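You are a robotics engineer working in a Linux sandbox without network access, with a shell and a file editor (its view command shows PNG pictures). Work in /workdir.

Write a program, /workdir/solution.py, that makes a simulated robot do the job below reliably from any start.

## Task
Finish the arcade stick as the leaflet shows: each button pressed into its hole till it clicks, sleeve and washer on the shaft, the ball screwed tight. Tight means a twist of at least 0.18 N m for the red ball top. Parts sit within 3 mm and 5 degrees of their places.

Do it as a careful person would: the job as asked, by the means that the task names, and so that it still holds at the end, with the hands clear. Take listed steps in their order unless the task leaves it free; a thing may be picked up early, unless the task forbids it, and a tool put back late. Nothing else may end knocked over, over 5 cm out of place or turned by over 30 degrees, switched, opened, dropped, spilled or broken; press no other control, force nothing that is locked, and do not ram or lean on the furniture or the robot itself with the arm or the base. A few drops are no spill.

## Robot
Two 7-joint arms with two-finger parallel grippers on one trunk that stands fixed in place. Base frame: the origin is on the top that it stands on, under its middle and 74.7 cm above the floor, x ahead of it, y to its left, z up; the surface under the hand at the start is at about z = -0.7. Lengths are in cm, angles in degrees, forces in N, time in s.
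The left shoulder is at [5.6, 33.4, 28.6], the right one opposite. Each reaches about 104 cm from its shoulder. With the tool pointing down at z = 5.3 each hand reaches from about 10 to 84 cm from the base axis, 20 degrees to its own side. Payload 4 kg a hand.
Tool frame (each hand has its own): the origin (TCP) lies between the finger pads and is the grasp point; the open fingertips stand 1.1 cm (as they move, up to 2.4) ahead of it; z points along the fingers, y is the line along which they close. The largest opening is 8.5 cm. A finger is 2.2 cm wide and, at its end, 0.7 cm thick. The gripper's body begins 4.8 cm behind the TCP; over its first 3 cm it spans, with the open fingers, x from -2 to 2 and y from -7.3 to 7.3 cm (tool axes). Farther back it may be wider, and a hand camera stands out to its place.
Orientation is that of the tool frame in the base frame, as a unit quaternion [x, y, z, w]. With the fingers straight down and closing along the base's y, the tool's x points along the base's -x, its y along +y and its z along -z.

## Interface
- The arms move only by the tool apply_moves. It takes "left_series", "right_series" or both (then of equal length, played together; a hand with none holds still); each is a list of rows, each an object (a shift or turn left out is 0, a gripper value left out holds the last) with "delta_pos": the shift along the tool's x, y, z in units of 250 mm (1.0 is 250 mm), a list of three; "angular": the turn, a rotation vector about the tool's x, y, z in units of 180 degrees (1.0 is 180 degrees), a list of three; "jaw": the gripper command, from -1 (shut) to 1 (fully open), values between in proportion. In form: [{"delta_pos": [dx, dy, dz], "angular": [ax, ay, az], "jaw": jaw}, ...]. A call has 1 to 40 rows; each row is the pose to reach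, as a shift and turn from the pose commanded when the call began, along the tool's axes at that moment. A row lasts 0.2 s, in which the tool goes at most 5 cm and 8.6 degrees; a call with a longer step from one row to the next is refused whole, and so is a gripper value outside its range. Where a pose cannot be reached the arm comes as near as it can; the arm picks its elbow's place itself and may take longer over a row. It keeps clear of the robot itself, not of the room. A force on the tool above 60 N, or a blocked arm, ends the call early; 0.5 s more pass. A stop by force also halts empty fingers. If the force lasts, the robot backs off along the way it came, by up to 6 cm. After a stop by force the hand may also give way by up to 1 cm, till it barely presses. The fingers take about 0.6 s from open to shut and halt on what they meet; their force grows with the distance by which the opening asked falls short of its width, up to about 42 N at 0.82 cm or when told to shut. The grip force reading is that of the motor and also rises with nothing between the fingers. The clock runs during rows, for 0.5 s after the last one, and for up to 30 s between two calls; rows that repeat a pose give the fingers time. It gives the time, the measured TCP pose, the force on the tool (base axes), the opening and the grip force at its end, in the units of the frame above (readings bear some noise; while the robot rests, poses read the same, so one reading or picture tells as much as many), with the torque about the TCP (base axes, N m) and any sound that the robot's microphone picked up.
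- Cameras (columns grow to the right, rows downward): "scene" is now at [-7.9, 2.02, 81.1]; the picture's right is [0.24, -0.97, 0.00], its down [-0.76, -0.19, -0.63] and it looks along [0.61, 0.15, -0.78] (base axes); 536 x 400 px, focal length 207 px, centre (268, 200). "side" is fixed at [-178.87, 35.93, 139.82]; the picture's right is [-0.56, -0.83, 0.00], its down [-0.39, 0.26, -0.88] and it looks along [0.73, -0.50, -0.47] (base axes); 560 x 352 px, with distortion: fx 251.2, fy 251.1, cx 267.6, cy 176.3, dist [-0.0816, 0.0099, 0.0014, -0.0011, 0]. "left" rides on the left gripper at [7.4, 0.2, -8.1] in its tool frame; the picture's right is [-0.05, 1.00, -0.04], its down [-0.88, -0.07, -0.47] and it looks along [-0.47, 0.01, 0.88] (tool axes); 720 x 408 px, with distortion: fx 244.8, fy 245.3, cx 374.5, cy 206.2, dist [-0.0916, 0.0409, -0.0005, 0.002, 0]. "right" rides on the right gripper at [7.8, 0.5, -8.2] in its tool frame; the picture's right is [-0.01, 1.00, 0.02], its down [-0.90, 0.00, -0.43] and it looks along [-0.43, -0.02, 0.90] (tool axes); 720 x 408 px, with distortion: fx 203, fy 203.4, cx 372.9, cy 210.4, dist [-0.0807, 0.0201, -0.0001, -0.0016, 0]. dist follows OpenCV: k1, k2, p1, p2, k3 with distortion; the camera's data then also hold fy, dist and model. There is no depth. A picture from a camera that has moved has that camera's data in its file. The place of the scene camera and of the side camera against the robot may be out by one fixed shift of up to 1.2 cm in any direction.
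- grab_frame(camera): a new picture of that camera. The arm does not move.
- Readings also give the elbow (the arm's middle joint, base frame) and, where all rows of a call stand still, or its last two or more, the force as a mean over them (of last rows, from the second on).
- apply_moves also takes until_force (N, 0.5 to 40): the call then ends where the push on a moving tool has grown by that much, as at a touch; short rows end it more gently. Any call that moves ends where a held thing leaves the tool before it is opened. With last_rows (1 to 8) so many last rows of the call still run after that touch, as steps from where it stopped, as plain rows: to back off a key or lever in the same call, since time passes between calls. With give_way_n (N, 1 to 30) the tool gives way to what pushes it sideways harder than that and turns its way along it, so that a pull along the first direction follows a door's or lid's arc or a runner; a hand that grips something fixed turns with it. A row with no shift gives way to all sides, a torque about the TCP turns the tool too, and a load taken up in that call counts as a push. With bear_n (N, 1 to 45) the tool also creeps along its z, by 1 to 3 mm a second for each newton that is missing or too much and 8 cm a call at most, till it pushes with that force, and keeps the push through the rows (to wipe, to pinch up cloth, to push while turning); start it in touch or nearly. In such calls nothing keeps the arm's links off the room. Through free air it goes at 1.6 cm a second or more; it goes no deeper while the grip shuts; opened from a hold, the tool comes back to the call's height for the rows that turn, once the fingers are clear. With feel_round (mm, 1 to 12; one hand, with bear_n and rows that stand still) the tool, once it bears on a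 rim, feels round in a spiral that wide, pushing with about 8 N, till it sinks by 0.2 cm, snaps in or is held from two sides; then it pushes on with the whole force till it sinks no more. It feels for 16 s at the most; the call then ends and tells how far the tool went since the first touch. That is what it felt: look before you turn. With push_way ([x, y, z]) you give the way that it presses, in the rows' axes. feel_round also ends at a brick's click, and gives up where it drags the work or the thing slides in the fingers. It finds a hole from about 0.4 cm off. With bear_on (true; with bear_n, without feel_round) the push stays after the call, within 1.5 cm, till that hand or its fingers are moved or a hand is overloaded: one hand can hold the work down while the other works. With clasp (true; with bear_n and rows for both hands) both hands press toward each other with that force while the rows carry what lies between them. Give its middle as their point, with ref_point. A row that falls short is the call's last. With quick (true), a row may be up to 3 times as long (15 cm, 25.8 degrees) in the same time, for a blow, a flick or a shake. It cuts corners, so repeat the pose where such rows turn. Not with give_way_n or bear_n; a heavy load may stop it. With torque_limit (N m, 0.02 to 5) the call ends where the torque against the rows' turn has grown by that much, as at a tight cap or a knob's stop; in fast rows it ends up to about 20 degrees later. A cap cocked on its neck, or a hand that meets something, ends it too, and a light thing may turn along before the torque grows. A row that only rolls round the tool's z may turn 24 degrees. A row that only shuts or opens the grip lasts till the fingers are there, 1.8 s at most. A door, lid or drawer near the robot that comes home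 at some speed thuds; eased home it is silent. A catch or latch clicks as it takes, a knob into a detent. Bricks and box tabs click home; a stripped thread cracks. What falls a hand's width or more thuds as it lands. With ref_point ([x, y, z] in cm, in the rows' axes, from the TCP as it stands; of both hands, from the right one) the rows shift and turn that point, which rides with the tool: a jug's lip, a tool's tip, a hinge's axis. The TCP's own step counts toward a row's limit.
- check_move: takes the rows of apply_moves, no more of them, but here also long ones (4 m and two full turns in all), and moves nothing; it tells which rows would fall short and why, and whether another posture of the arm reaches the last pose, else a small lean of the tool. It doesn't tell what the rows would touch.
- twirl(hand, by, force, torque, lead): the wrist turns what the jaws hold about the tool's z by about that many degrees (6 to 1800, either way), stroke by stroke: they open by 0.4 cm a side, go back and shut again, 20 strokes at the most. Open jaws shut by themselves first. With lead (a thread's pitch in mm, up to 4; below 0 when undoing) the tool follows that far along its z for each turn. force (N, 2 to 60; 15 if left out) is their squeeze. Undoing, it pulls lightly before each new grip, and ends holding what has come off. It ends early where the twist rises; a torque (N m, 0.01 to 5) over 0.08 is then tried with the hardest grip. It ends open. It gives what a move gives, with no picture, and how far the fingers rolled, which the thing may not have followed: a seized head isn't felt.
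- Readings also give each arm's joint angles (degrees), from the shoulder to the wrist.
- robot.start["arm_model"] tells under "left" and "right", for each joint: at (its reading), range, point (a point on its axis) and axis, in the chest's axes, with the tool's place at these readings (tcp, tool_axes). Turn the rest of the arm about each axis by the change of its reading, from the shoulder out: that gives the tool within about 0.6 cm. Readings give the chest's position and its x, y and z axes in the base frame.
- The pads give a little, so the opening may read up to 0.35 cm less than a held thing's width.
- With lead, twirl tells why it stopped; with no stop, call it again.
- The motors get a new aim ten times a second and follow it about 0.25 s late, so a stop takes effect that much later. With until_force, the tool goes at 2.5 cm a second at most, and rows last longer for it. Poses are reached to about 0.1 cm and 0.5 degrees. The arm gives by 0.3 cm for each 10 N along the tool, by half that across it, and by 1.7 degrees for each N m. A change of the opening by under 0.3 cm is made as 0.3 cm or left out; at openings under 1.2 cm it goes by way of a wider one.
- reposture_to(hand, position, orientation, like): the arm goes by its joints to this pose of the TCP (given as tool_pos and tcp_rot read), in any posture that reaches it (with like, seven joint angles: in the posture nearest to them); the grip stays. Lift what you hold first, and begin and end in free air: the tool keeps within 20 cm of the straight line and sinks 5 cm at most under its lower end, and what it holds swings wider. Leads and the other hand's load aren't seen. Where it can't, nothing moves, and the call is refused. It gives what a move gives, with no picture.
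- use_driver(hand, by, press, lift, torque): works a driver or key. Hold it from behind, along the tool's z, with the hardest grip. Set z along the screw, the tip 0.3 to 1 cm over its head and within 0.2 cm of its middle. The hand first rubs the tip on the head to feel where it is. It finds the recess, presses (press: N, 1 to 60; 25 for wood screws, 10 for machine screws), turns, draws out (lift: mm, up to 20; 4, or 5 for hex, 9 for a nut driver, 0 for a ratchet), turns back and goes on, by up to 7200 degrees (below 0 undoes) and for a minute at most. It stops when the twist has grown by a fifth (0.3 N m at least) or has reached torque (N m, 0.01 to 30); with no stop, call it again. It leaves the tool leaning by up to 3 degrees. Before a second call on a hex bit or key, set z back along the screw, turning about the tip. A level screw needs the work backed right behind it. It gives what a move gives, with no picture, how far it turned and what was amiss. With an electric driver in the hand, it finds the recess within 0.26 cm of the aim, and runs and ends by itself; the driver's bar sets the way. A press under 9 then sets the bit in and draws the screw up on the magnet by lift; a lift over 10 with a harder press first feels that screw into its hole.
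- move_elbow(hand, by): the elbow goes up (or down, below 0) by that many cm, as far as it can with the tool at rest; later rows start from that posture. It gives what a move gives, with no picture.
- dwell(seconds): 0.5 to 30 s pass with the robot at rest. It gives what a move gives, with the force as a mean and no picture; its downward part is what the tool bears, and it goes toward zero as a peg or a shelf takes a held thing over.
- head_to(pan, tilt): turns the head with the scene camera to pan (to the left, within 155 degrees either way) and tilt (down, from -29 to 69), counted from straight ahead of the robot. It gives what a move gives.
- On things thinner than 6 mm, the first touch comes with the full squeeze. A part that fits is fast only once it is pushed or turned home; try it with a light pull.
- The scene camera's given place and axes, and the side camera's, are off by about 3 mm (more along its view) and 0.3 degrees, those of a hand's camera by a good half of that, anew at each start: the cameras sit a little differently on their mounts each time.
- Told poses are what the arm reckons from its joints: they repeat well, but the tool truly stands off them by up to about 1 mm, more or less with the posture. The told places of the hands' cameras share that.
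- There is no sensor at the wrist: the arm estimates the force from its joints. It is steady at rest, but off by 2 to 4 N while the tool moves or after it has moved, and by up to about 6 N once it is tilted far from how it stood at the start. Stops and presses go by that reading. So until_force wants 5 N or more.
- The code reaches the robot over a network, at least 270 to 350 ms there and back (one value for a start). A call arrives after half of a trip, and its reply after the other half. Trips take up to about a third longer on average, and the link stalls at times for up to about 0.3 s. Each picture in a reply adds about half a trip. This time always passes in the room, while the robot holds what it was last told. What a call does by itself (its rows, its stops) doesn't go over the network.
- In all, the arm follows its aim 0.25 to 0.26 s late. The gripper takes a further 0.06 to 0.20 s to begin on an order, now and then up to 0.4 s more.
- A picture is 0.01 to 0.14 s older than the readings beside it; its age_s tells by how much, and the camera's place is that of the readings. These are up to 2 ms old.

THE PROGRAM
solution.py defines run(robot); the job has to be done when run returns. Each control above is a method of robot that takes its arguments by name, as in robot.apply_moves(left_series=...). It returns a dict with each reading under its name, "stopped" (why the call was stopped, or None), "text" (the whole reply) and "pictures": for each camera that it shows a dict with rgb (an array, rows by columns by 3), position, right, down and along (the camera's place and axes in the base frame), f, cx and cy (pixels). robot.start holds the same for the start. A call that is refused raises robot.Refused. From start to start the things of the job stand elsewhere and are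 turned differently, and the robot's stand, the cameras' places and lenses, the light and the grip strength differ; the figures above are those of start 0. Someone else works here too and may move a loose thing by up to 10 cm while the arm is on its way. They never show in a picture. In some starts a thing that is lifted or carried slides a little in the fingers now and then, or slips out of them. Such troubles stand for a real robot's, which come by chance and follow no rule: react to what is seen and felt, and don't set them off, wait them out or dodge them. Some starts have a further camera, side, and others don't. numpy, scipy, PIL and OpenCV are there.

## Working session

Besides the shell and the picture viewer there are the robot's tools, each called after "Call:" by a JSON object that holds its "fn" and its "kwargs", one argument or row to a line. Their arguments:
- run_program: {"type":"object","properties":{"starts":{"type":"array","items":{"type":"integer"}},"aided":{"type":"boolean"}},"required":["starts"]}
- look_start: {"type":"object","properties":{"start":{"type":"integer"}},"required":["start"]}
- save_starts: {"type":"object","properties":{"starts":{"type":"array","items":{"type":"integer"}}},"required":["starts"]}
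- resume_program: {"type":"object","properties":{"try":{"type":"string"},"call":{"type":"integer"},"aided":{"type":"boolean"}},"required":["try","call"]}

Start 0 reads:
time: 0.0
left_tool_pos: [39.17, 24.12, 32.28]
left_tcp_rot: [0.0, 1.0, -0.001, 0.0]
left_wrist_force: [0.0, 0.0, 0.0]
left_torque: [0.0, 0.0, 0.0]
left_width: 8.51
left_grasp_force: 0.0
left_joint angles: [-45.4, 20.6, -80.8, 96.7, 20.5, 80.5, 141.7]
left_elbow: [15.19, 43.89, 68.2]
right_tool_pos: [43.39, -62.04, 30.12]
right_tcp_rot: [0.0, 1.0, 0.0, 0.0]
right_wrist_force: [0.0, 0.0, 0.0]
right_torque: [0.0, 0.0, 0.0]
right_width: 8.51
right_grasp_force: 0.1
right_joint angles: [-22.8, 23.7, 23.6, 78.9, -9.4, 79.3, -133.6]
right_elbow: [21.61, -40.2, 67.01]
chest position: [0.02, 0.0, 28.58]
chest axes: [[1.0, 0.0004, 0.0], [-0.0004, 1.0, 0.0], [0.0, 0.0, 1.0]]
head pan, tilt: [14.0, 51.2]
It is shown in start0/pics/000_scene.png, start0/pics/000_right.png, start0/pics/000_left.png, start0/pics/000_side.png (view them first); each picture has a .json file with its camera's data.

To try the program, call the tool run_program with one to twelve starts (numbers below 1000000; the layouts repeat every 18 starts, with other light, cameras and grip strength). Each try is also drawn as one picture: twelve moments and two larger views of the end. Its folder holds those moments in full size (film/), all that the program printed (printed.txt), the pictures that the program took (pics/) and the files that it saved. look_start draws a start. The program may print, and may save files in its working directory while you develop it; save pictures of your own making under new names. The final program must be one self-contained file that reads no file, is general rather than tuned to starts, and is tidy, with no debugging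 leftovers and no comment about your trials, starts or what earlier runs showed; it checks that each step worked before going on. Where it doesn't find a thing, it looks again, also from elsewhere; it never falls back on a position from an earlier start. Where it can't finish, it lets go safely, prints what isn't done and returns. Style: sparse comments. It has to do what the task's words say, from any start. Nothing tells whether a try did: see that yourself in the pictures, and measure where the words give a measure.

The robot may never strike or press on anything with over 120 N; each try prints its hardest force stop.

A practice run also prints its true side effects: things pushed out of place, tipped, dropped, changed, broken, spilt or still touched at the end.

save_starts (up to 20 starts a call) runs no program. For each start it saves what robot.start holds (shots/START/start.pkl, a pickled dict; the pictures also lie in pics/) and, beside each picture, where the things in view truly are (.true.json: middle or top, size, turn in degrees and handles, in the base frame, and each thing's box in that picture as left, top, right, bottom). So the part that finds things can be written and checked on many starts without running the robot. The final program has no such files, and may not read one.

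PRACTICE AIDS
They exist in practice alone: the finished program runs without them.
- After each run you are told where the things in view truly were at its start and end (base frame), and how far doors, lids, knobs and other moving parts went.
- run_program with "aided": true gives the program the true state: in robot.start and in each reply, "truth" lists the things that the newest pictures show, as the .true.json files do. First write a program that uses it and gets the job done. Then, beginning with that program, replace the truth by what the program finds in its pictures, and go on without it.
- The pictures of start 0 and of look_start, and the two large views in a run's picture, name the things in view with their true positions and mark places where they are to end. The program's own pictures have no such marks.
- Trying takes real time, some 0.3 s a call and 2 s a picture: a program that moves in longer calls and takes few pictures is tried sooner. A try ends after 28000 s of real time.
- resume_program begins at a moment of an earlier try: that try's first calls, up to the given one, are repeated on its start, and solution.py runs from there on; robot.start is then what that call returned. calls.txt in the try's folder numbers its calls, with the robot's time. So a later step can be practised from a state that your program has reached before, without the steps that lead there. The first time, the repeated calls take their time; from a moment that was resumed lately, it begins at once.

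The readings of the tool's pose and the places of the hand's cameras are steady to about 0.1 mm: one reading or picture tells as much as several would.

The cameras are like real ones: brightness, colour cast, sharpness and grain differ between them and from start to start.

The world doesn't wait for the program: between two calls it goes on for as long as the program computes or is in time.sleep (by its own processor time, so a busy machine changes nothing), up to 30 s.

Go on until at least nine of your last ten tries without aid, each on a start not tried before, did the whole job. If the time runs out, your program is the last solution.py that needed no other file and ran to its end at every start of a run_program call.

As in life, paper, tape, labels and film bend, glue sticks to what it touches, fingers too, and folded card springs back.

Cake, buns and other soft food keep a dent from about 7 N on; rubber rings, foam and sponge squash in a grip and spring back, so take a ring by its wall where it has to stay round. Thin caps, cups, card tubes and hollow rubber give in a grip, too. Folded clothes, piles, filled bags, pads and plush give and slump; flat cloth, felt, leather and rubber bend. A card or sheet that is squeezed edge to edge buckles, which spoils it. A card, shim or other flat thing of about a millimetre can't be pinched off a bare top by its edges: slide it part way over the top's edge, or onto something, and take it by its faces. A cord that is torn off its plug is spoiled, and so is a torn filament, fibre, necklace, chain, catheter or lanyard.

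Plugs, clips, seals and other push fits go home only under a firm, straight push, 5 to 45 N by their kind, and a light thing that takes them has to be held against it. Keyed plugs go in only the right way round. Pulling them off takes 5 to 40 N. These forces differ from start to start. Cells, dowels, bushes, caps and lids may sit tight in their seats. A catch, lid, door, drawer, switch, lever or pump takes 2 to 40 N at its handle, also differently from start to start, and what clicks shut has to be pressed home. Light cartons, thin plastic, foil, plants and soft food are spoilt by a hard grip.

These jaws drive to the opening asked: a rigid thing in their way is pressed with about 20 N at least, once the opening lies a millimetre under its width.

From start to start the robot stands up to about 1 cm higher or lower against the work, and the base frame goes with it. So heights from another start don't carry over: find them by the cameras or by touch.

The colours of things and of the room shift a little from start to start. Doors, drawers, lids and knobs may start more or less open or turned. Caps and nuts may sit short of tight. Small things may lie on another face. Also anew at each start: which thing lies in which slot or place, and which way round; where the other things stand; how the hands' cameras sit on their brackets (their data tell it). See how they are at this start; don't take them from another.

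```bash
cd /workdir; ls -laR . | head -50; cat start0/pics/*.json; nproc; free -g; python3 -c "import cv2, scipy, numpy; print(cv2.__version__, scipy.__version__, numpy.__version__)"; pip list 2>/dev/null
```

```text
.:
total 16
drwxr-xr-x  4 agent agent 4096 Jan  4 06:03 .
drwxr-xr-x 22 root  root  4096 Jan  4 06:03 ..
drwxr-xr-x  2 agent agent 4096 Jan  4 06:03 pics
drwxr-xr-x  3 agent agent 4096 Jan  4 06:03 start0

./pics:
total 8
drwxr-xr-x 2 agent agent 4096 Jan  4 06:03 .
drwxr-xr-x 4 agent agent 4096 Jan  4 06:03 ..

./start0:
total 12
drwxr-xr-x 3 agent agent 4096 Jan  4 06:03 .
drwxr-xr-x 4 agent agent 4096 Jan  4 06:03 ..
drwxr-xr-x 2 agent agent 4096 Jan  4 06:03 pics

./start0/pics:
total 1384
drwxr-xr-x 2 agent agent   4096 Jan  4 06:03 .
drwxr-xr-x 3 agent agent   4096 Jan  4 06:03 ..
-rw-r--r-- 1 agent agent    270 Jan  1  1970 000_left.json
-rw-r--r-- 1 agent agent 386015 Jan  1  1970 000_left.png
-rw-r--r-- 1 agent agent    277 Jan  1  1970 000_right.json
-rw-r--r-- 1 agent agent 396311 Jan  1  1970 000_right.png
-rw-r--r-- 1 agent agent    191 Jan  1  1970 000_scene.json
-rw-r--r-- 1 agent agent 304168 Jan  1  1970 000_scene.png
-rw-r--r-- 1 agent agent    278 Jan  1  1970 000_side.json
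-rw-r--r-- 1 agent agent 295360 Jan  1  1970 000_side.png
{"position": [31.76, 24.38, 40.35], "right": [0.054, 0.9976, 0.0421], "down": [0.8822, -0.0674, 0.466], "along": [0.4678, 0.012, -0.8837], "f": 244.8, "cx": 374.5, "cy": 206.2, "fy": 245.3, "dist": [-0.0916, 0.0409, -0.0005, 0.002, 0], "model": "radial", "age_s": 0.043}{"position": [35.66, -61.58, 38.27], "right": [0.009, 0.9998, -0.0146], "down": [0.9043, -0.0019, 0.4268], "along": [0.4268, -0.0171, -0.9042], "f": 203.0, "cx": 372.9, "cy": 210.4, "fy": 203.4, "dist": [-0.0807, 0.0201, -0.0001, -0.0016, 0], "model": "radial", "age_s": 0.043}{"position": [-7.9, 2.02, 81.1], "right": [0.2428, -0.9701, 0.0], "down": [-0.7557, -0.1891, -0.6271], "along": [0.6083, 0.1522, -0.779], "f": 207.1, "cx": 268.0, "cy": 200.0, "age_s": 0.042}{"position": [-178.87, 35.93, 139.82], "right": [-0.5625, -0.8268, 0.0], "down": [-0.3858, 0.2625, -0.8845], "along": [0.7313, -0.4975, -0.4666], "f": 251.2, "cx": 267.6, "cy": 176.3, "fy": 251.1, "dist": [-0.0816, 0.0099, 0.0014, -0.0011, 0], "model": "radial", "age_s": 0.094}2
               total        used        free      shared  buff/cache   available
Mem:               3           0           3           0           0           3
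Swap:              0           0           0
4.12.0 1.16.1 2.3.5
```

View /workdir/start0/pics/000_scene.png

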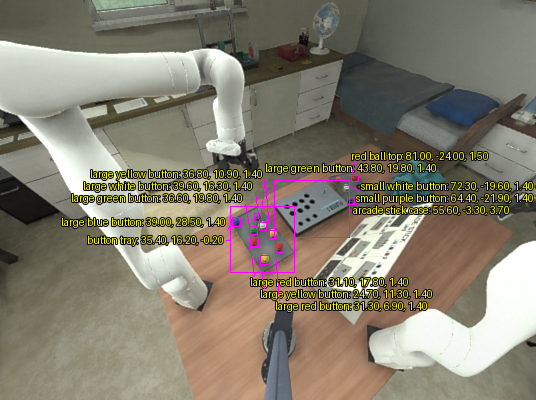

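View /workdir/start0/pics/000_right.png

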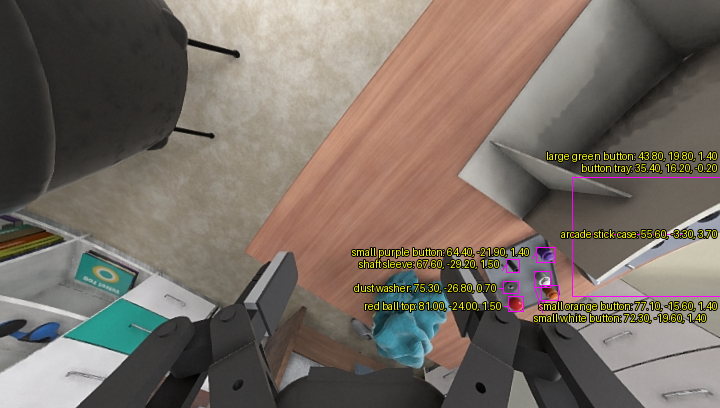

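View /workdir/start0/pics/000_left.png

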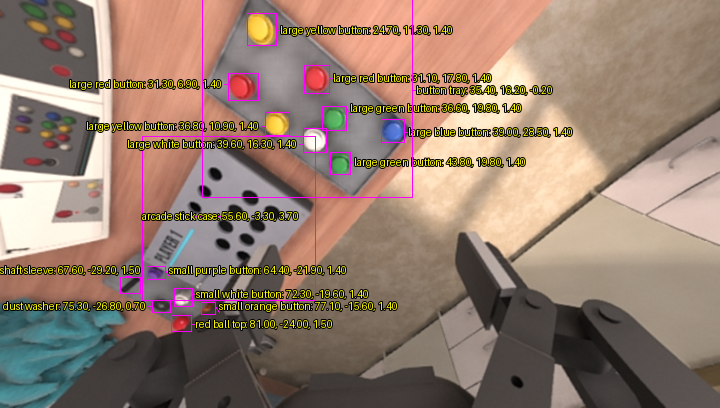

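View /workdir/start0/pics/000_side.png

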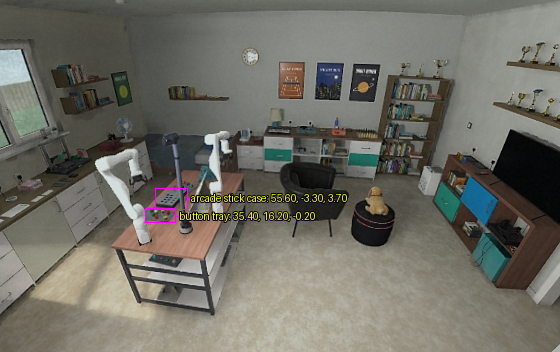

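Call:
{"fn": "save_starts", "kwargs": {
  "starts": [0,1,2,3,4,5,6,7,8,9,10,11,12,13,14,15,16,17]
}}

```text
shots/0: start.pkl, pics/000_scene.true.json, pics/000_right.true.json, pics/000_left.true.json, pics/000_side.true.json
shots/1: start.pkl, pics/000_scene.true.json, pics/000_right.true.json, pics/000_left.true.json, pics/000_side.true.json
shots/2: start.pkl, pics/000_scene.true.json, pics/000_right.true.json, pics/000_left.true.json, pics/000_side.true.json
shots/3: start.pkl, pics/000_scene.true.json, pics/000_right.true.json, pics/000_left.true.json, pics/000_side.true.json
shots/4: start.pkl, pics/000_scene.true.json, pics/000_right.true.json, pics/000_left.true.json, pics/000_side.true.json
shots/5: start.pkl, pics/000_scene.true.json, pics/000_right.true.json, pics/000_left.true.json, pics/000_side.true.json
shots/6: start.pkl, pics/000_scene.true.json, pics/000_right.true.json, pics/000_left.true.json, pics/000_side.true.json
shots/7: start.pkl, pics/000_scene.true.json, pics/000_right.true.json, pics/000_left.true.json, pics/000_side.true.json
shots/8: start.pkl, pics/000_scene.true.json, pics/000_right.true.json, pics/000_left.true.json, pics/000_side.true.json
shots/9: start.pkl, pics/000_scene.true.json, pics/000_right.true.json, pics/000_left.true.json, pics/000_side.true.json
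shots/10: start.pkl, pics/000_scene.true.json, pics/000_right.true.json, pics/000_left.true.json, pics/000_side.true.json
shots/11: start.pkl, pics/000_scene.true.json, pics/000_right.true.json, pics/000_left.true.json, pics/000_side.true.json
shots/12: start.pkl, pics/000_scene.true.json, pics/000_right.true.json, pics/000_left.true.json, pics/000_side.true.json
shots/13: start.pkl, pics/000_scene.true.json, pics/000_right.true.json, pics/000_left.true.json, pics/000_side.true.json
shots/14: start.pkl, pics/000_scene.true.json, pics/000_right.true.json, pics/000_left.true.json, pics/000_side.true.json
shots/15: start.pkl, pics/000_scene.true.json, pics/000_right.true.json, pics/000_left.true.json, pics/000_side.true.json
shots/16: start.pkl, pics/000_scene.true.json, pics/000_right.true.json, pics/000_left.true.json, pics/000_side.true.json
shots/17: start.pkl, pics/000_scene.true.json, pics/000_right.true.json, pics/000_left.true.json
```

```bash
cd /workdir; ls shots/0 shots/0/pics; cat shots/0/pics/000_left.true.json; echo; cat shots/0/pics/000_right.true.json; python3 -c "
import pickle
d=pickle.load(open('shots/0/start.pkl','rb'))
for k,v in d.items():
    if k=='pictures':
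        for c,p in v.items(): print(c,{a:(b.shape if hasattr(b,'shape') and a=='rgb' else b) for a,b in p.items()})
    else: print(k,repr(v))
"
```

```text
shots/0:
pics
start.pkl

shots/0/pics:
000_left.json
000_left.png
000_left.true.json
000_right.json
000_right.png
000_right.true.json
000_scene.json
000_scene.png
000_scene.true.json
000_side.json
000_side.png
000_side.true.json
{"time_s": 0.0, "things": [{"name": "arcade stick case", "centre": [55.6, -3.3, 3.7], "size": [30.0, 19.0, 8.8], "yaw": 135.0, "tilt": 0, "foot_top_z": [-0.7, 8.1], "box": [142, 136, 315, 300]}, {"name": "shaft sleeve", "centre": [67.6, -29.2, 1.5], "size": [1.3, 1.3, 3.4], "yaw": 140.0, "tilt": 0, "foot_top_z": [-0.2, 3.2], "box": [120, 277, 140, 293]}, {"name": "dust washer", "centre": [75.3, -26.8, 0.7], "size": [3.8, 3.8, 0.3], "yaw": 137.0, "tilt": 0, "foot_top_z": [0.6, 0.9], "box": [152, 300, 170, 312]}, {"name": "large red button", "centre": [31.1, 17.8, 1.4], "size": [3.4, 3.4, 3.3], "yaw": -13.0, "tilt": 0, "foot_top_z": [-0.2, 3.1], "box": [304, 65, 329, 93]}, {"name": "large yellow button", "centre": [24.7, 11.3, 1.4], "size": [3.4, 3.4, 3.3], "yaw": 139.0, "tilt": 0, "foot_top_z": [-0.2, 3.1], "box": [247, 13, 276, 45]}, {"name": "large green button", "centre": [36.6, 19.8, 1.4], "size": [3.4, 3.4, 3.3], "yaw": -110.0, "tilt": 0, "foot_top_z": [-0.2, 3.1], "box": [322, 106, 346, 130]}, {"name": "large blue button", "centre": [39.0, 28.5, 1.4], "size": [3.4, 3.4, 3.3], "yaw": 162.0, "tilt": 0, "foot_top_z": [-0.2, 3.1], "box": [381, 119, 404, 142]}, {"name": "large white button", "centre": [39.6, 16.3, 1.4], "size": [3.4, 3.4, 3.3], "yaw": -2.0, "tilt": 0, "foot_top_z": [-0.2, 3.1], "box": [303, 128, 326, 152]}, {"name": "large red button", "centre": [31.3, 6.9, 1.4], "size": [3.4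, 3.4, 3.3], "yaw": -4.0, "tilt": 0, "foot_top_z": [-0.2, 3.1], "box": [228, 73, 258, 100]}, {"name": "large yellow button", "centre": [36.8, 10.9, 1.4], "size": [3.4, 3.4, 3.3], "yaw": -4.0, "tilt": 0, "foot_top_z": [-0.2, 3.1], "box": [265, 112, 289, 135]}, {"name": "large green button", "centre": [43.8, 19.8, 1.4], "size": [3.4, 3.4, 3.3], "yaw": -151.0, "tilt": 0, "foot_top_z": [-0.2, 3.1], "box": [330, 152, 350, 174]}, {"name": "small orange button", "centre": [77.1, -15.6, 1.4], "size": [2.8, 2.8, 3.3], "yaw": 78.0, "tilt": 0, "foot_top_z": [-0.2, 3.1], "box": [201, 302, 215, 314]}, {"name": "small purple button", "centre": [64.4, -21.9, 1.4], "size": [2.8, 2.8, 3.3], "yaw": -38.0, "tilt": 0, "foot_top_z": [-0.2, 3.1], "box": [147, 266, 165, 279]}, {"name": "small white button", "centre": [72.3, -19.6, 1.4], "size": [2.8, 2.8, 3.3], "yaw": -65.0, "tilt": 0, "foot_top_z": [-0.2, 3.1], "box": [174, 288, 192, 306]}, {"name": "red ball top", "centre": [81.0, -24.0, 1.5], "size": [3.5, 3.5, 3.3], "yaw": -43.0, "tilt": 0, "foot_top_z": [-0.2, 3.1], "box": [171, 315, 191, 331]}, {"name": "button tray", "centre": [35.4, 16.2, -0.2], "size": [16.0, 29.0, 1.1], "yaw": 137.0, "tilt": 0, "foot_top_z": [-0.7, 0.4], "box": [202, -14, 412, 197]}]}
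{"time_s": 0.0, "things": [{"name": "arcade stick case", "centre": [55.6, -3.3, 3.7], "size": [30.0, 19.0, 8.8], "yaw": 135.0, "tilt": 0, "foot_top_z": [-0.7, 8.1], "box": [572, 177, 807, 296]}, {"name": "shaft sleeve", "centre": [67.6, -29.2, 1.5], "size": [1.3, 1.3, 3.4], "yaw": 140.0, "tilt": 0, "foot_top_z": [-0.2, 3.2], "box": [506, 259, 519, 272]}, {"name": "dust washer", "centre": [75.3, -26.8, 0.7], "size": [3.8, 3.8, 0.3], "yaw": 137.0, "tilt": 0, "foot_top_z": [0.6, 0.9], "box": [503, 281, 518, 293]}, {"name": "large red button", "centre": [31.1, 17.8, 1.4], "size": [3.4, 3.4, 3.3], "yaw": -13.0, "tilt": 0, "foot_top_z": [-0.2, 3.1]}, {"name": "large yellow button", "centre": [24.7, 11.3, 1.4], "size": [3.4, 3.4, 3.3], "yaw": 139.0, "tilt": 0, "foot_top_z": [-0.2, 3.1]}, {"name": "large green button", "centre": [36.6, 19.8, 1.4], "size": [3.4, 3.4, 3.3], "yaw": -110.0, "tilt": 0, "foot_top_z": [-0.2, 3.1]}, {"name": "large blue button", "centre": [39.0, 28.5, 1.4], "size": [3.4, 3.4, 3.3], "yaw": 162.0, "tilt": 0, "foot_top_z": [-0.2, 3.1]}, {"name": "large white button", "centre": [39.6, 16.3, 1.4], "size": [3.4, 3.4, 3.3], "yaw": -2.0, "tilt": 0, "foot_top_z": [-0.2, 3.1]}, {"name": "large red button", "centre": [31.3, 6.9, 1.4], "size": [3.4, 3.4, 3.3], "yaw": -4.0, "tilt": 0, "foot_top_z": [-0.2, 3.1]}, {"name": "large yellow button", "centre": [36.8, 10.9, 1.4], "size": [3.4, 3.4, 3.3], "yaw": -4.0, "tilt": 0, "foot_top_z": [-0.2, 3.1]}, {"name": "large green button", "centre": [43.8, 19.8, 1.4], "size": [3.4, 3.4, 3.3], "yaw": -151.0, "tilt": 0, "foot_top_z": [-0.2, 3.1], "box": [843, 142, 904, 168]}, {"name": "small orange button", "centre": [77.1, -15.6, 1.4], "size": [2.8, 2.8, 3.3], "yaw": 78.0, "tilt": 0, "foot_top_z": [-0.2, 3.1], "box": [541, 285,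 558, 300]}, {"name": "small purple button", "centre": [64.4, -21.9, 1.4], "size": [2.8, 2.8, 3.3], "yaw": -38.0, "tilt": 0, "foot_top_z": [-0.2, 3.1], "box": [536, 247, 555, 262]}, {"name": "small white button", "centre": [72.3, -19.6, 1.4], "size": [2.8, 2.8, 3.3], "yaw": -65.0, "tilt": 0, "foot_top_z": [-0.2, 3.1], "box": [534, 271, 550, 287]}, {"name": "red ball top", "centre": [81.0, -24.0, 1.5], "size": [3.5, 3.5, 3.3], "yaw": -43.0, "tilt": 0, "foot_top_z": [-0.2, 3.1], "box": [508, 296, 523, 311]}, {"name": "button tray", "centre": [35.4, 16.2, -0.2], "size": [16.0, 29.0, 1.1], "yaw": 137.0, "tilt": 0, "foot_top_z": [-0.7, 0.4], "box": [795, 136, 905, 195]}]}stopped None
text 'time: 0.0\nleft_tool_pos: [39.17, 24.12, 32.28]\nleft_tcp_rot: [0.0, 1.0, -0.001, 0.0]\nleft_wrist_force: [0.0, 0.0, 0.0]\nleft_torque: [0.0, 0.0, 0.0]\nleft_width: 8.51\nleft_grasp_force: 0.0\nleft_joint angles: [-45.4, 20.6, -80.8, 96.7, 20.5, 80.5, 141.7]\nleft_elbow: [15.19, 43.89, 68.2]\nright_tool_pos: [43.39, -62.04, 30.12]\nright_tcp_rot: [0.0, 1.0, 0.0, 0.0]\nright_wrist_force: [0.0, 0.0, 0.0]\nright_torque: [0.0, 0.0, 0.0]\nright_width: 8.51\nright_grasp_force: 0.1\nright_joint angles: [-22.8, 23.7, 23.6, 78.9, -9.4, 79.3, -133.6]\nright_elbow: [21.61, -40.2, 67.01]\nchest position: [0.02, 0.0, 28.58]\nchest axes: [[1.0, 0.0004, 0.0], [-0.0004, 1.0, 0.0], [0.0, 0.0, 1.0]]\nhead pan, tilt: [14.0, 51.2]'
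time 0.0
left_tool_pos [39.17, 24.12, 32.28]
left_tcp_rot [0.0, 1.0, -0.001, 0.0]
left_wrist_force [0.0, 0.0, 0.0]
left_torque [0.0, 0.0, 0.0]
left_width 8.51
left_grasp_force 0.0
left_joint angles [-45.4, 20.6, -80.8, 96.7, 20.5, 80.5, 141.7]
left_elbow [15.19, 43.89, 68.2]
right_tool_pos [43.39, -62.04, 30.12]
right_tcp_rot [0.0, 1.0, 0.0, 0.0]
right_wrist_force [0.0, 0.0, 0.0]
right_torque [0.0, 0.0, 0.0]
right_width 8.51
right_grasp_force 0.1
right_joint angles [-22.8, 23.7, 23.6, 78.9, -9.4, 79.3, -133.6]
right_elbow [21.61, -40.2, 67.01]
chest position [0.02, 0.0, 28.58]
chest axes [[1.0, 0.0004, 0.0], [-0.0004, 1.0, 0.0], [0.0, 0.0, 1.0]]
head pan, tilt [14.0, 51.2]
scene {'position': array([-7.9 ,  2.02, 81.1 ]), 'right': array([ 0.2428, -0.9701,  0.    ]), 'down': array([-0.7557, -0.1891, -0.6271]), 'along': array([ 0.6083,  0.1522, -0.779 ]), 'f': 207.1, 'cx': 268.0, 'cy': 200.0, 'age_s': 0.042, 'rgb': (400, 536, 3)}
right {'position': array([ 35.66, -61.58,  38.27]), 'right': array([ 0.009 ,  0.9998, -0.0146]), 'down': array([ 0.9043, -0.0019,  0.4268]), 'along': array([ 0.4268, -0.0171, -0.9042]), 'f': 203.0, 'cx': 372.9, 'cy': 210.4, 'fy': 203.4, 'dist': array([-0.0807,  0.0201, -0.0001, -0.0016,  0.    ]), 'model': 'radial', 'age_s': 0.043, 'rgb': (408, 720, 3)}
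left {'position': array([31.76, 24.38, 40.35]), 'right': array([0.054 , 0.9976, 0.0421]), 'down': array([ 0.8822, -0.0674,  0.466 ]), 'along': array([ 0.4678,  0.012 , -0.8837]), 'f': 244.8, 'cx': 374.5, 'cy': 206.2, 'fy': 245.3, 'dist': array([-0.0916,  0.0409, -0.0005,  0.002 ,  0.    ]), 'model': 'radial', 'age_s': 0.043, 'rgb': (408, 720, 3)}
side {'position': array([-178.87,   35.93,  139.82]), 'right': array([-0.5625, -0.8268,  0.    ]), 'down': array([-0.3858,  0.2625, -0.8845]), 'along': array([ 0.7313, -0.4975, -0.4666]), 'f': 251.2, 'cx': 267.6, 'cy': 176.3, 'fy': 251.1, 'dist': array([-0.0816,  0.0099,  0.0014, -0.0011,  0.    ]), 'model': 'radial', 'age_s': 0.094, 'rgb': (352, 560, 3)}
arm_model {'left': {'at': [-45.43, 20.61, -80.81, 96.67, 20.52, 80.48, 141.72], 'range': [[-175.0, 175.0], [-126.0, 126.0], [-175.0, 175.0], [2.0, 145.0], [-175.0, 175.0], [-117.0, 117.0], [-175.0, 175.0]], 'point': [[6.0, 33.0, -12.83], [5.62, 33.38, 0.0], [10.36, 39.1, 19.7], [15.21, 43.88, 39.61], [31.01, 30.65, 36.4], [39.19, 24.16, 34.66], [39.17, 24.11, 17.91]], 'axis': [[0.0, 0.0, -1.0], [-0.7124, 0.7018, 0.0], [0.247, 0.2507, 0.936], [0.5347, 0.7703, -0.3475], [0.774, -0.6115, -0.1645], [0.6197, 0.7849, -0.0019], [-0.0005, -0.002, -1.0]], 'slides': [False, False, False, False, False, False, False], 'tcp': [39.17, 24.08, 3.71], 'tool_axes': [[-1.0, 0.0002, 0.0005], [0.0002, 1.0, -0.002], [-0.0005, -0.002, -1.0]]}, 'right': {'at': [-22.76, 23.69, 23.62, 78.94, -9.42, 79.29, -133.64], 'range': [[-175.0, 175.0], [-126.0, 126.0], [-175.0, 175.0], [2.0, 145.0], [-175.0, 175.0], [-117.0, 117.0], [-175.0, 175.0]], 'point': [[6.0, -33.0, -12.83], [5.79, -33.5, 0.0], [13.34, -37.35, 19.27], [21.58, -40.18, 38.43], [36.16, -54.55, 34.46], [43.35, -62.07, 32.49], [43.37, -62.06, 15.75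]], 'axis': [[0.0, 0.0, 1.0], [0.3869, 0.9221, 0.0], [-0.3705, 0.1554, -0.9157], [0.6928, 0.703, -0.161], [-0.6783, 0.711, 0.1856], [0.7235, 0.6903, -0.0001], [0.0, 0.0002, 1.0]], 'slides': [False, False, False, False, False, False, False], 'tcp': [43.37, -62.06, 1.54], 'tool_axes': [[-1.0, -0.0002, 0.0], [-0.0002, 1.0, -0.0002], [0.0, -0.0002, -1.0]]}}
```

```bash
cd /workdir; mkdir -p tmp; python3 -c "
import pickle,json,glob,cv2,numpy as np
ims=[]
for s in range(18):
    d=pickle.load(open(f'shots/{s}/start.pkl','rb'))
    th={}
    for f in glob.glob(f'shots/{s}/pics/*.true.json'):
        for t in json.load(open(f))['things']:
            th[(t['name'],tuple(t['centre']))]=t
    print('---',s,d['left_tool_pos'],d['right_tool_pos'],d['head pan, tilt'],d['chest position'], {c:(p['rgb'].shape[:2],p['f']) for c,p in d['pictures'].items()})
    for k,t in sorted(th.items()):
        print('   ',t['name'],t['centre'],t['size'],t['yaw'],t['tilt'],t['foot_top_z'])
    ims.append(cv2.resize(d['pictures']['scene']['rgb'],(536,400)))
for k in range(3):
    a=ims[6*k:6*k+6]
    cv2.imwrite(f'tmp/sc{k}.png',np.vstack([np.hstack(a[:3]),np.hstack(a[3:])])[:,:,::-1])
" | cut -c1-260 | head -130
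```

```text
--- 0 [39.17, 24.12, 32.28] [43.39, -62.04, 30.12] [14.0, 51.2] [0.02, 0.0, 28.58] {'scene': ((400, 536), 207.1), 'right': ((408, 720), 203.0), 'left': ((408, 720), 244.8), 'side': ((352, 560), 251.2)}
    arcade stick case [55.6, -3.3, 3.7] [30.0, 19.0, 8.8] 135.0 0 [-0.7, 8.1]
    button tray [35.4, 16.2, -0.2] [16.0, 29.0, 1.1] 137.0 0 [-0.7, 0.4]
    dust washer [75.3, -26.8, 0.7] [3.8, 3.8, 0.3] 137.0 0 [0.6, 0.9]
    large blue button [39.0, 28.5, 1.4] [3.4, 3.4, 3.3] 162.0 0 [-0.2, 3.1]
    large green button [36.6, 19.8, 1.4] [3.4, 3.4, 3.3] -110.0 0 [-0.2, 3.1]
    large green button [43.8, 19.8, 1.4] [3.4, 3.4, 3.3] -151.0 0 [-0.2, 3.1]
    large red button [31.1, 17.8, 1.4] [3.4, 3.4, 3.3] -13.0 0 [-0.2, 3.1]
    large red button [31.3, 6.9, 1.4] [3.4, 3.4, 3.3] -4.0 0 [-0.2, 3.1]
    large white button [39.6, 16.3, 1.4] [3.4, 3.4, 3.3] -2.0 0 [-0.2, 3.1]
    large yellow button [24.7, 11.3, 1.4] [3.4, 3.4, 3.3] 139.0 0 [-0.2, 3.1]
    large yellow button [36.8, 10.9, 1.4] [3.4, 3.4, 3.3] -4.0 0 [-0.2, 3.1]
    red ball top [81.0, -24.0, 1.5] [3.5, 3.5, 3.3] -43.0 0 [-0.2, 3.1]
    shaft sleeve [67.6, -29.2, 1.5] [1.3, 1.3, 3.4] 140.0 0 [-0.2, 3.2]
    small orange button [77.1, -15.6, 1.4] [2.8, 2.8, 3.3] 78.0 0 [-0.2, 3.1]
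    small purple button [64.4, -21.9, 1.4] [2.8, 2.8, 3.3] -38.0 0 [-0.2, 3.1]
    small white button [72.3, -19.6, 1.4] [2.8, 2.8, 3.3] -65.0 0 [-0.2, 3.1]
--- 1 [48.57, 24.43, 26.05] [41.41, -64.45, 27.44] [-1.2, 55.1] [0.01, -0.0, 28.58] {'scene': ((400, 536), 223.9), 'right': ((408, 720), 184.6), 'left': ((408, 720), 229.0), 'side': ((352, 560), 423.9)}
    arcade stick case [50.6, -8.2, 4.3] [30.0, 19.0, 8.8] 133.0 0 [-0.1, 8.7]
    button tray [33.4, 14.4, 0.5] [16.0, 29.0, 1.1] 136.0 0 [-0.1, 1.0]
    dust washer [76.2, -26.3, 1.4] [3.8, 3.8, 0.3] -53.0 0 [1.2, 1.5]
    large blue button [48.1, 23.2, 1.6] [3.4, 3.4, 3.3] -124.0 0 [-0.1, 3.2]
    large green button [31.8, 11.5, 2.1] [3.4, 3.4, 3.3] -113.0 0 [0.4, 3.7]
    large green button [34.3, 19.2, 2.1] [3.4, 3.4, 3.3] -142.0 0 [0.4, 3.7]
    large red button [25.6, 8.6, 2.1] [3.4, 3.4, 3.3] 61.0 0 [0.4, 3.7]
    large red button [36.1, 14.6, 2.1] [3.4, 3.4, 3.3] 167.0 0 [0.4, 3.7]
    large white button [30.7, 3.8, 2.1] [3.4, 3.4, 3.3] 120.0 0 [0.4, 3.7]
    large yellow button [27.5, 15.5, 2.1] [3.4, 3.4, 3.3] -151.0 0 [0.4, 3.7]
    large yellow button [48.5, 15.6, 1.6] [3.4, 3.4, 3.3] -69.0 0 [-0.1, 3.2]
    red ball top [79.1, -19.9, 2.1] [3.5, 3.5, 3.3] -60.0 0 [0.4, 3.7]
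    shaft sleeve [70.6, -34.6, 2.1] [1.3, 1.3, 3.4] -138.0 0 [0.4, 3.8]
    small orange button [77.0, -14.6, 2.1] [2.8, 2.8, 3.3] 139.0 0 [0.4, 3.7]
    small purple button [67.4, -26.6, 2.1] [2.8, 2.8, 3.3] 130.0 0 [0.4, 3.7]
    small white button [72.0, -22.5, 2.1] [2.8, 2.8, 3.3] -75.0 0 [0.4, 3.7]
--- 2 [43.39, 15.35, 27.83] [39.6, -66.39, 30.1] [-6.8, 61.5] [0.01, 0.0, 28.58] {'scene': ((400, 536), 225.9), 'right': ((408, 720), 238.9), 'left': ((408, 720), 242.4), 'side': ((352, 560), 428.2)}
    arcade stick case [56.9, -10.5, 4.0] [30.0, 19.0, 8.8] 132.0 0 [-0.4, 8.4]
    button tray [35.8, 9.7, 0.1] [16.0, 29.0, 1.1] 123.0 0 [-0.4, 0.7]
    dust washer [72.1, -37.1, 1.0] [3.8, 3.8, 0.3] 88.0 0 [0.9, 1.2]
    large blue button [42.4, 20.2, 1.7] [3.4, 3.4, 3.3] -12.0 0 [0.1, 3.4]
    large green button [26.1, 5.6, 1.7] [3.4, 3.4, 3.3] -89.0 0 [0.1, 3.4]
    large green button [45.3, 11.3, 1.7] [3.4, 3.4, 3.3] -83.0 0 [0.1, 3.4]
    large red button [31.6, 11.1, 1.7] [3.4, 3.4, 3.3] 113.0 0 [0.1, 3.4]
    large red button [35.5, 4.9, 1.7] [3.4, 3.4, 3.3] 98.0 0 [0.1, 3.4]
    large white button [41.7, 7.9, 1.7] [3.4, 3.4, 3.3] 61.0 0 [0.1, 3.4]
    large yellow button [30.2, 2.6, 1.7] [3.4, 3.4, 3.3] 93.0 0 [0.1, 3.4]
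    large yellow button [35.3, 16.4, 1.7] [3.4, 3.4, 3.3] -136.0 0 [0.1, 3.4]
    red ball top [77.1, -33.6, 1.7] [3.5, 3.5, 3.3] 139.0 0 [0.1, 3.4]
    shaft sleeve [64.2, -41.0, 1.8] [1.3, 1.3, 3.4] 44.0 0 [0.1, 3.5]
    small orange button [74.7, -28.1, 1.7] [2.8, 2.8, 3.3] -155.0 0 [0.1, 3.4]
    small purple button [67.4, -32.8, 1.7] [2.8, 2.8, 3.3] -106.0 0 [0.1, 3.4]
    small white button [63.7, -34.2, 1.7] [2.8, 2.8, 3.3] 40.0 0 [0.1, 3.4]
--- 3 [49.49, 22.54, 31.0] [43.32, -15.41, 33.19] [-2.2, 62.5] [0.01, 0.01, 28.58] {'scene': ((400, 536), 276.3), 'right': ((408, 720), 201.1), 'left': ((408, 720), 189.2), 'side': ((352, 560), 436.8)}
    arcade stick case [50.6, -4.0, 3.4] [30.0, 19.0, 8.8] 41.0 0 [-1.0, 7.8]
    arcade stick leaflet [24.7, -22.5, 12.3] [42.0, 19.3, 26.5] 123.0 0 [-1.0, 25.6]
    dust washer [65.4, -26.4, 0.5] [3.8, 3.8, 0.3] 116.0 0 [0.3, 0.6]
    large blue button [34.8, 16.9, 1.2] [3.4, 3.4, 3.3] 164.0 0 [-0.5, 2.9]
    large green button [27.1, 17.4, 1.2] [3.4, 3.4, 3.3] 3.0 0 [-0.5, 2.9]
    large green button [30.1, 12.5, 1.2] [3.4, 3.4, 3.3] -10.0 0 [-0.5, 2.9]
    large red button [22.6, 11.2, 1.2] [3.4, 3.4, 3.3] 174.0 0 [-0.5, 2.9]
    large red button [26.7, 3.9, 1.2] [3.4, 3.4, 3.3] 83.0 0 [-0.5, 2.9]
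    large white button [30.1, 22.3, 1.2] [3.4, 3.4, 3.3] 14.0 0 [-0.5, 2.9]
    large yellow button [39.7, 24.4, 1.2] [3.4, 3.4, 3.3] 83.0 0 [-0.5, 2.9]
    large yellow button [48.9, 19.1, 0.7] [3.4, 3.4, 3.3] 47.0 0 [-1.0, 2.4]
    red ball top [69.9, -20.4, 1.2] [3.5, 3.5, 3.3] -4.0 0 [-0.5, 2.9]
    shaft sleeve [57.1, -32.5, 1.2] [1.3, 1.3, 3.4] 130.0 0 [-0.5, 2.9]
    small orange button [54.8, -23.1, 1.2] [2.8, 2.8, 3.3] 1.0 0 [-0.5, 2.9]
    small purple button [64.7, -15.1, 1.2] [2.8, 2.8, 3.3] 128.0 0 [-0.5, 2.9]
    small white button [61.7, -20.3, 1.2] [2.8, 2.8, 3.3] -46.0 0 [-0.5, 2.9]
--- 4 [42.87, 16.67, 32.3] [40.33, -21.99, 35.73] [-0.2, 60.8] [0.01, -0.01, 28.58] {'scene': ((400, 536), 271.8), 'right': ((408, 720), 226.2), 'left': ((408, 720), 254.7), 'side': ((352, 560), 318.2)}
    arcade stick case [54.5, -7.9, 4.1] [30.0, 19.0, 8.8] -123.0 0 [-0.3, 8.5]
    arcade stick leaflet [33.8, -30.9, 12.9] [42.0, 19.3, 26.5] 147.0 0 [-0.3, 26.2]
    dust washer [74.1, -24.3, 1.1] [3.8, 3.8, 0.3] -57.0 0 [1.0, 1.3]
    large blue button [25.2, 3.1, 1.8] [3.4, 3.4, 3.3] 166.0 0 [0.2, 3.5]
    large green button [34.2, 13.2, 1.8] [3.4, 3.4, 3.3] -101.0 0 [0.2, 3.5]
    large green button [37.8, 18.0, 1.8] [3.4, 3.4, 3.3] 119.0 0 [0.2, 3.5]
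    large red button [31.2, -4.4, 1.8] [3.4, 3.4, 3.3] -77.0 0 [0.2, 3.5]
    large red button [33.6, 2.1, 1.8] [3.4, 3.4, 3.3] 156.0 0 [0.2, 3.5]
    large white button [37.9, 8.6, 1.8] [3.4, 3.4, 3.3] 66.0 0 [0.2, 3.5]
    large yellow button [27.6, 8.8, 1.8] [3.4, 3.4, 3.3] 146.0 0 [0.2, 3.5]
    large yellow button [48.6, 17.7, 1.3] [3.4, 3.4, 3.3] 173.0 0 [-0.3, 3.0]
    red ball top [76.2, -17.5, 1.8] [3.5, 3.5, 3.3] 2.0 0 [0.2, 3.5]
    shaft sleeve [70.7, -31.6, 1.9] [1.3, 1.3, 3.4] 163.0 0 [0.2, 3.6]
    small orange button [73.0, -14.4, 1.8] [2.8, 2.8, 3.3] 33.0 0 [0.2, 3.5]
    small purple button [67.3, -17.9, 1.8] [2.8, 2.8, 3.3] 80.0 0 [0.2, 3.5]
    small white button [65.4, -24.3, 1.8] [2.8, 2.8, 3.3] -69.0 0 [0.2, 3.5]
--- 5 [39.26, 24.01, 34.18] [42.99, -16.29, 27.31] [-7.6, 60.9] [-0.0, 0.0, 28.58] {'scene': ((400, 536), 243.9), 'right': ((408, 720), 215.7), 'left': ((408, 720), 224.2), 'side': ((352, 560), 441.1)}
    arcade stick case [54.5, -1.8, 4.1] [30.0, 19.0, 8.8] -34.0 0 [-0.3, 8.5]
    arcade stick leaflet [34.1, -24.7, 13.0] [42.0, 19.3, 26.5] 143.0 0 [-0.3, 26.2]
    dust washer [76.0, -24.9, 1.1] [3.8, 3.8, 0.3] -38.0 0 [1.0, 1.3]
    large blue button [42.5, 26.7, 1.4] [3.4, 3.4, 3.3] 120.0 0 [-0.3, 3.0]
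    large green button [27.1, 12.3, 1.9] [3.4, 3.4, 3.3] -146.0 0 [0.2, 3.5]
    large green button [34.1, 6.8, 1.9] [3.4, 3.4, 3.3] 52.0 0 [0.2, 3.5]
    large red button [24.9, 7.6, 1.9] [3.4, 3.4, 3.3] -3.0 0 [0.2, 3.5]
    large red button [28.7, 4.1, 1.9] [3.4, 3.4, 3.3] 5.0 0 [0.2, 3.5]
    large white button [37.1, 21.1, 1.9] [3.4, 3.4, 3.3] -16.0 0 [0.2, 3.5]
    large yellow button [30.6, 19.1, 1.9] [3.4, 3.4, 3.3] -65.0 0 [0.2, 3.5]
    large yellow button [37.7, 12.0, 1.9] [3.4, 3.4, 3.3] 128.0 0 [0.2, 3.5]
    red ball top [80.7, -20.5, 1.9] [3.5, 3.5, 3.3] -139.0 0 [0.2, 3.5]
    shaft sleeve [70.4, -32.9, 1.9] [1.3, 1.3, 3.4] -98.0 0 [0.2, 3.6]
    small orange button [68.4, -21.5, 1.9] [2.8, 2.8, 3.3] -174.0 0 [0.2, 3.5]
    small purple button [63.4, -26.5, 1.9] [2.8, 2.8, 3.3] -10.0 0 [0.2, 3.5]
    small white button [74.8, -12.4, 1.9] [2.8, 2.8, 3.3] -24.0 0 [0.2, 3.5]
--- 6 [42.12, 18.44, 27.57] [49.27, -22.99, 29.86] [4.3, 54.3] [0.0, 0.01, 28.58] {'scene': ((400, 536), 215.6), 'right': ((408, 720), 175.5), 'left': ((408, 720), 208.0), 'side': ((352, 560), 423.5)}
    arcade stick case [55.5, -9.1, 4.2] [30.0, 19.0, 8.8] -133.0 0 [-0.2, 8.6]
    button tray [38.1, 15.1, 0.3] [16.0, 29.0, 1.1] 115.0 0 [-0.2, 0.9]
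    dust washer [72.8, -34.8, 1.2] [3.8, 3.8, 0.3] -72.0 0 [1.1, 1.4]
    large blue button [44.0, 13.8, 2.0] [3.4, 3.4, 3.3] 128.0 0 [0.3, 3.6]
    large green button [35.3, 9.2, 2.0] [3.4, 3.4, 3.3] 14.0 0 [0.3, 3.6]
    large green button [50.3, 18.6, 2.0] [3.4, 3.4, 3.3] 81.0 0 [0.3, 3.6]
    large red button [27.6, 16.4, 2.0] [3.4, 3.4, 3.3] -35.0 0 [0.3, 3.6]
    large red button [41.1, 17.6, 2.0] [3.4, 3.4, 3.3] -178.0 0 [0.3, 3.6]
    large white button [29.9, 9.5, 2.0] [3.4, 3.4, 3.3] -72.0 0 [0.3, 3.6]
    large yellow button [35.1, 16.1, 2.0] [3.4, 3.4, 3.3] -137.0 0 [0.3, 3.6]
    large yellow button [43.6, 22.4, 2.0] [3.4, 3.4, 3.3] 113.0 0 [0.3, 3.6]
    red ball top [79.4, -32.3, 2.0] [3.5, 3.5, 3.3] -8.0 0 [0.3, 3.6]
    shaft sleeve [68.1, -37.1, 2.0] [1.3, 1.3, 3.4] 132.0 0 [0.3, 3.7]
    small orange button [63.5, -33.4, 2.0] [2.8, 2.8, 3.3] 64.0 0 [0.3, 3.6]
    small purple button [69.1, -30.7, 2.0] [2.8, 2.8, 3.3] -14.0 0 [0.3, 3.6]
    small white button [76.2, -23.5, 2.0] [2.8, 2.8, 3.3] 141.0 0 [0.3, 3.6]
--- 7 [46.94, 27.39, 31.0] [49.37, -22.71, 30.64] [2.2, 56.8] [-0.02, 0.0, 28.6] {'scene': ((400, 536), 238.7), 'right': ((408, 720), 210.3), 'left': ((408, 720), 222.7), 'side': ((352, 560), 267.4)}
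    arcade stick case [45.6, -5.4, 3.5] [30.0, 19.0, 8.8] 139.0 0 [-0.9, 7.9]
    arcade stick leaflet [27.9, -24.3, 12.4] [42.0, 19.3, 26.5] 133.0 0 [-0.9, 25.7]
    dust washer [71.9, -24.6, 0.6] [3.8, 3.8, 0.3] 119.0 0 [0.4, 0.7]
    large blue button [27.4, 6.0, 1.3] [3.4, 3.4, 3.3] -152.0 0 [-0.4, 3.0]
    large green button [32.1, 20.7, 1.3] [3.4, 3.4, 3.3] -119.0 0 [-0.4, 3.0]
    large green button [34.9, 25.4, 1.3] [3.4, 3.4, 3.3] 95.0 0 [-0.4, 3.0]
    large red button [24.6, 17.9, 1.3] [3.4, 3.4, 3.3] -132.0 0 [-0.4, 3.0]
    large red button [37.9, 21.2, 1.3] [3.4, 3.4, 3.3] 166.0 0 [-0.4, 3.0]
    large white button [21.5, 12.3, 1.3] [3.4, 3.4, 3.3] -80.0 0 [-0.4, 3.0]
    large yellow button [33.1, 10.1, 1.3] [3.4, 3.4, 3.3] 6.0 0 [-0.4, 3.0]Exception ignored on flushing sys.stdout:
BrokenPipeError: [Errno 32] Broken pipe
```

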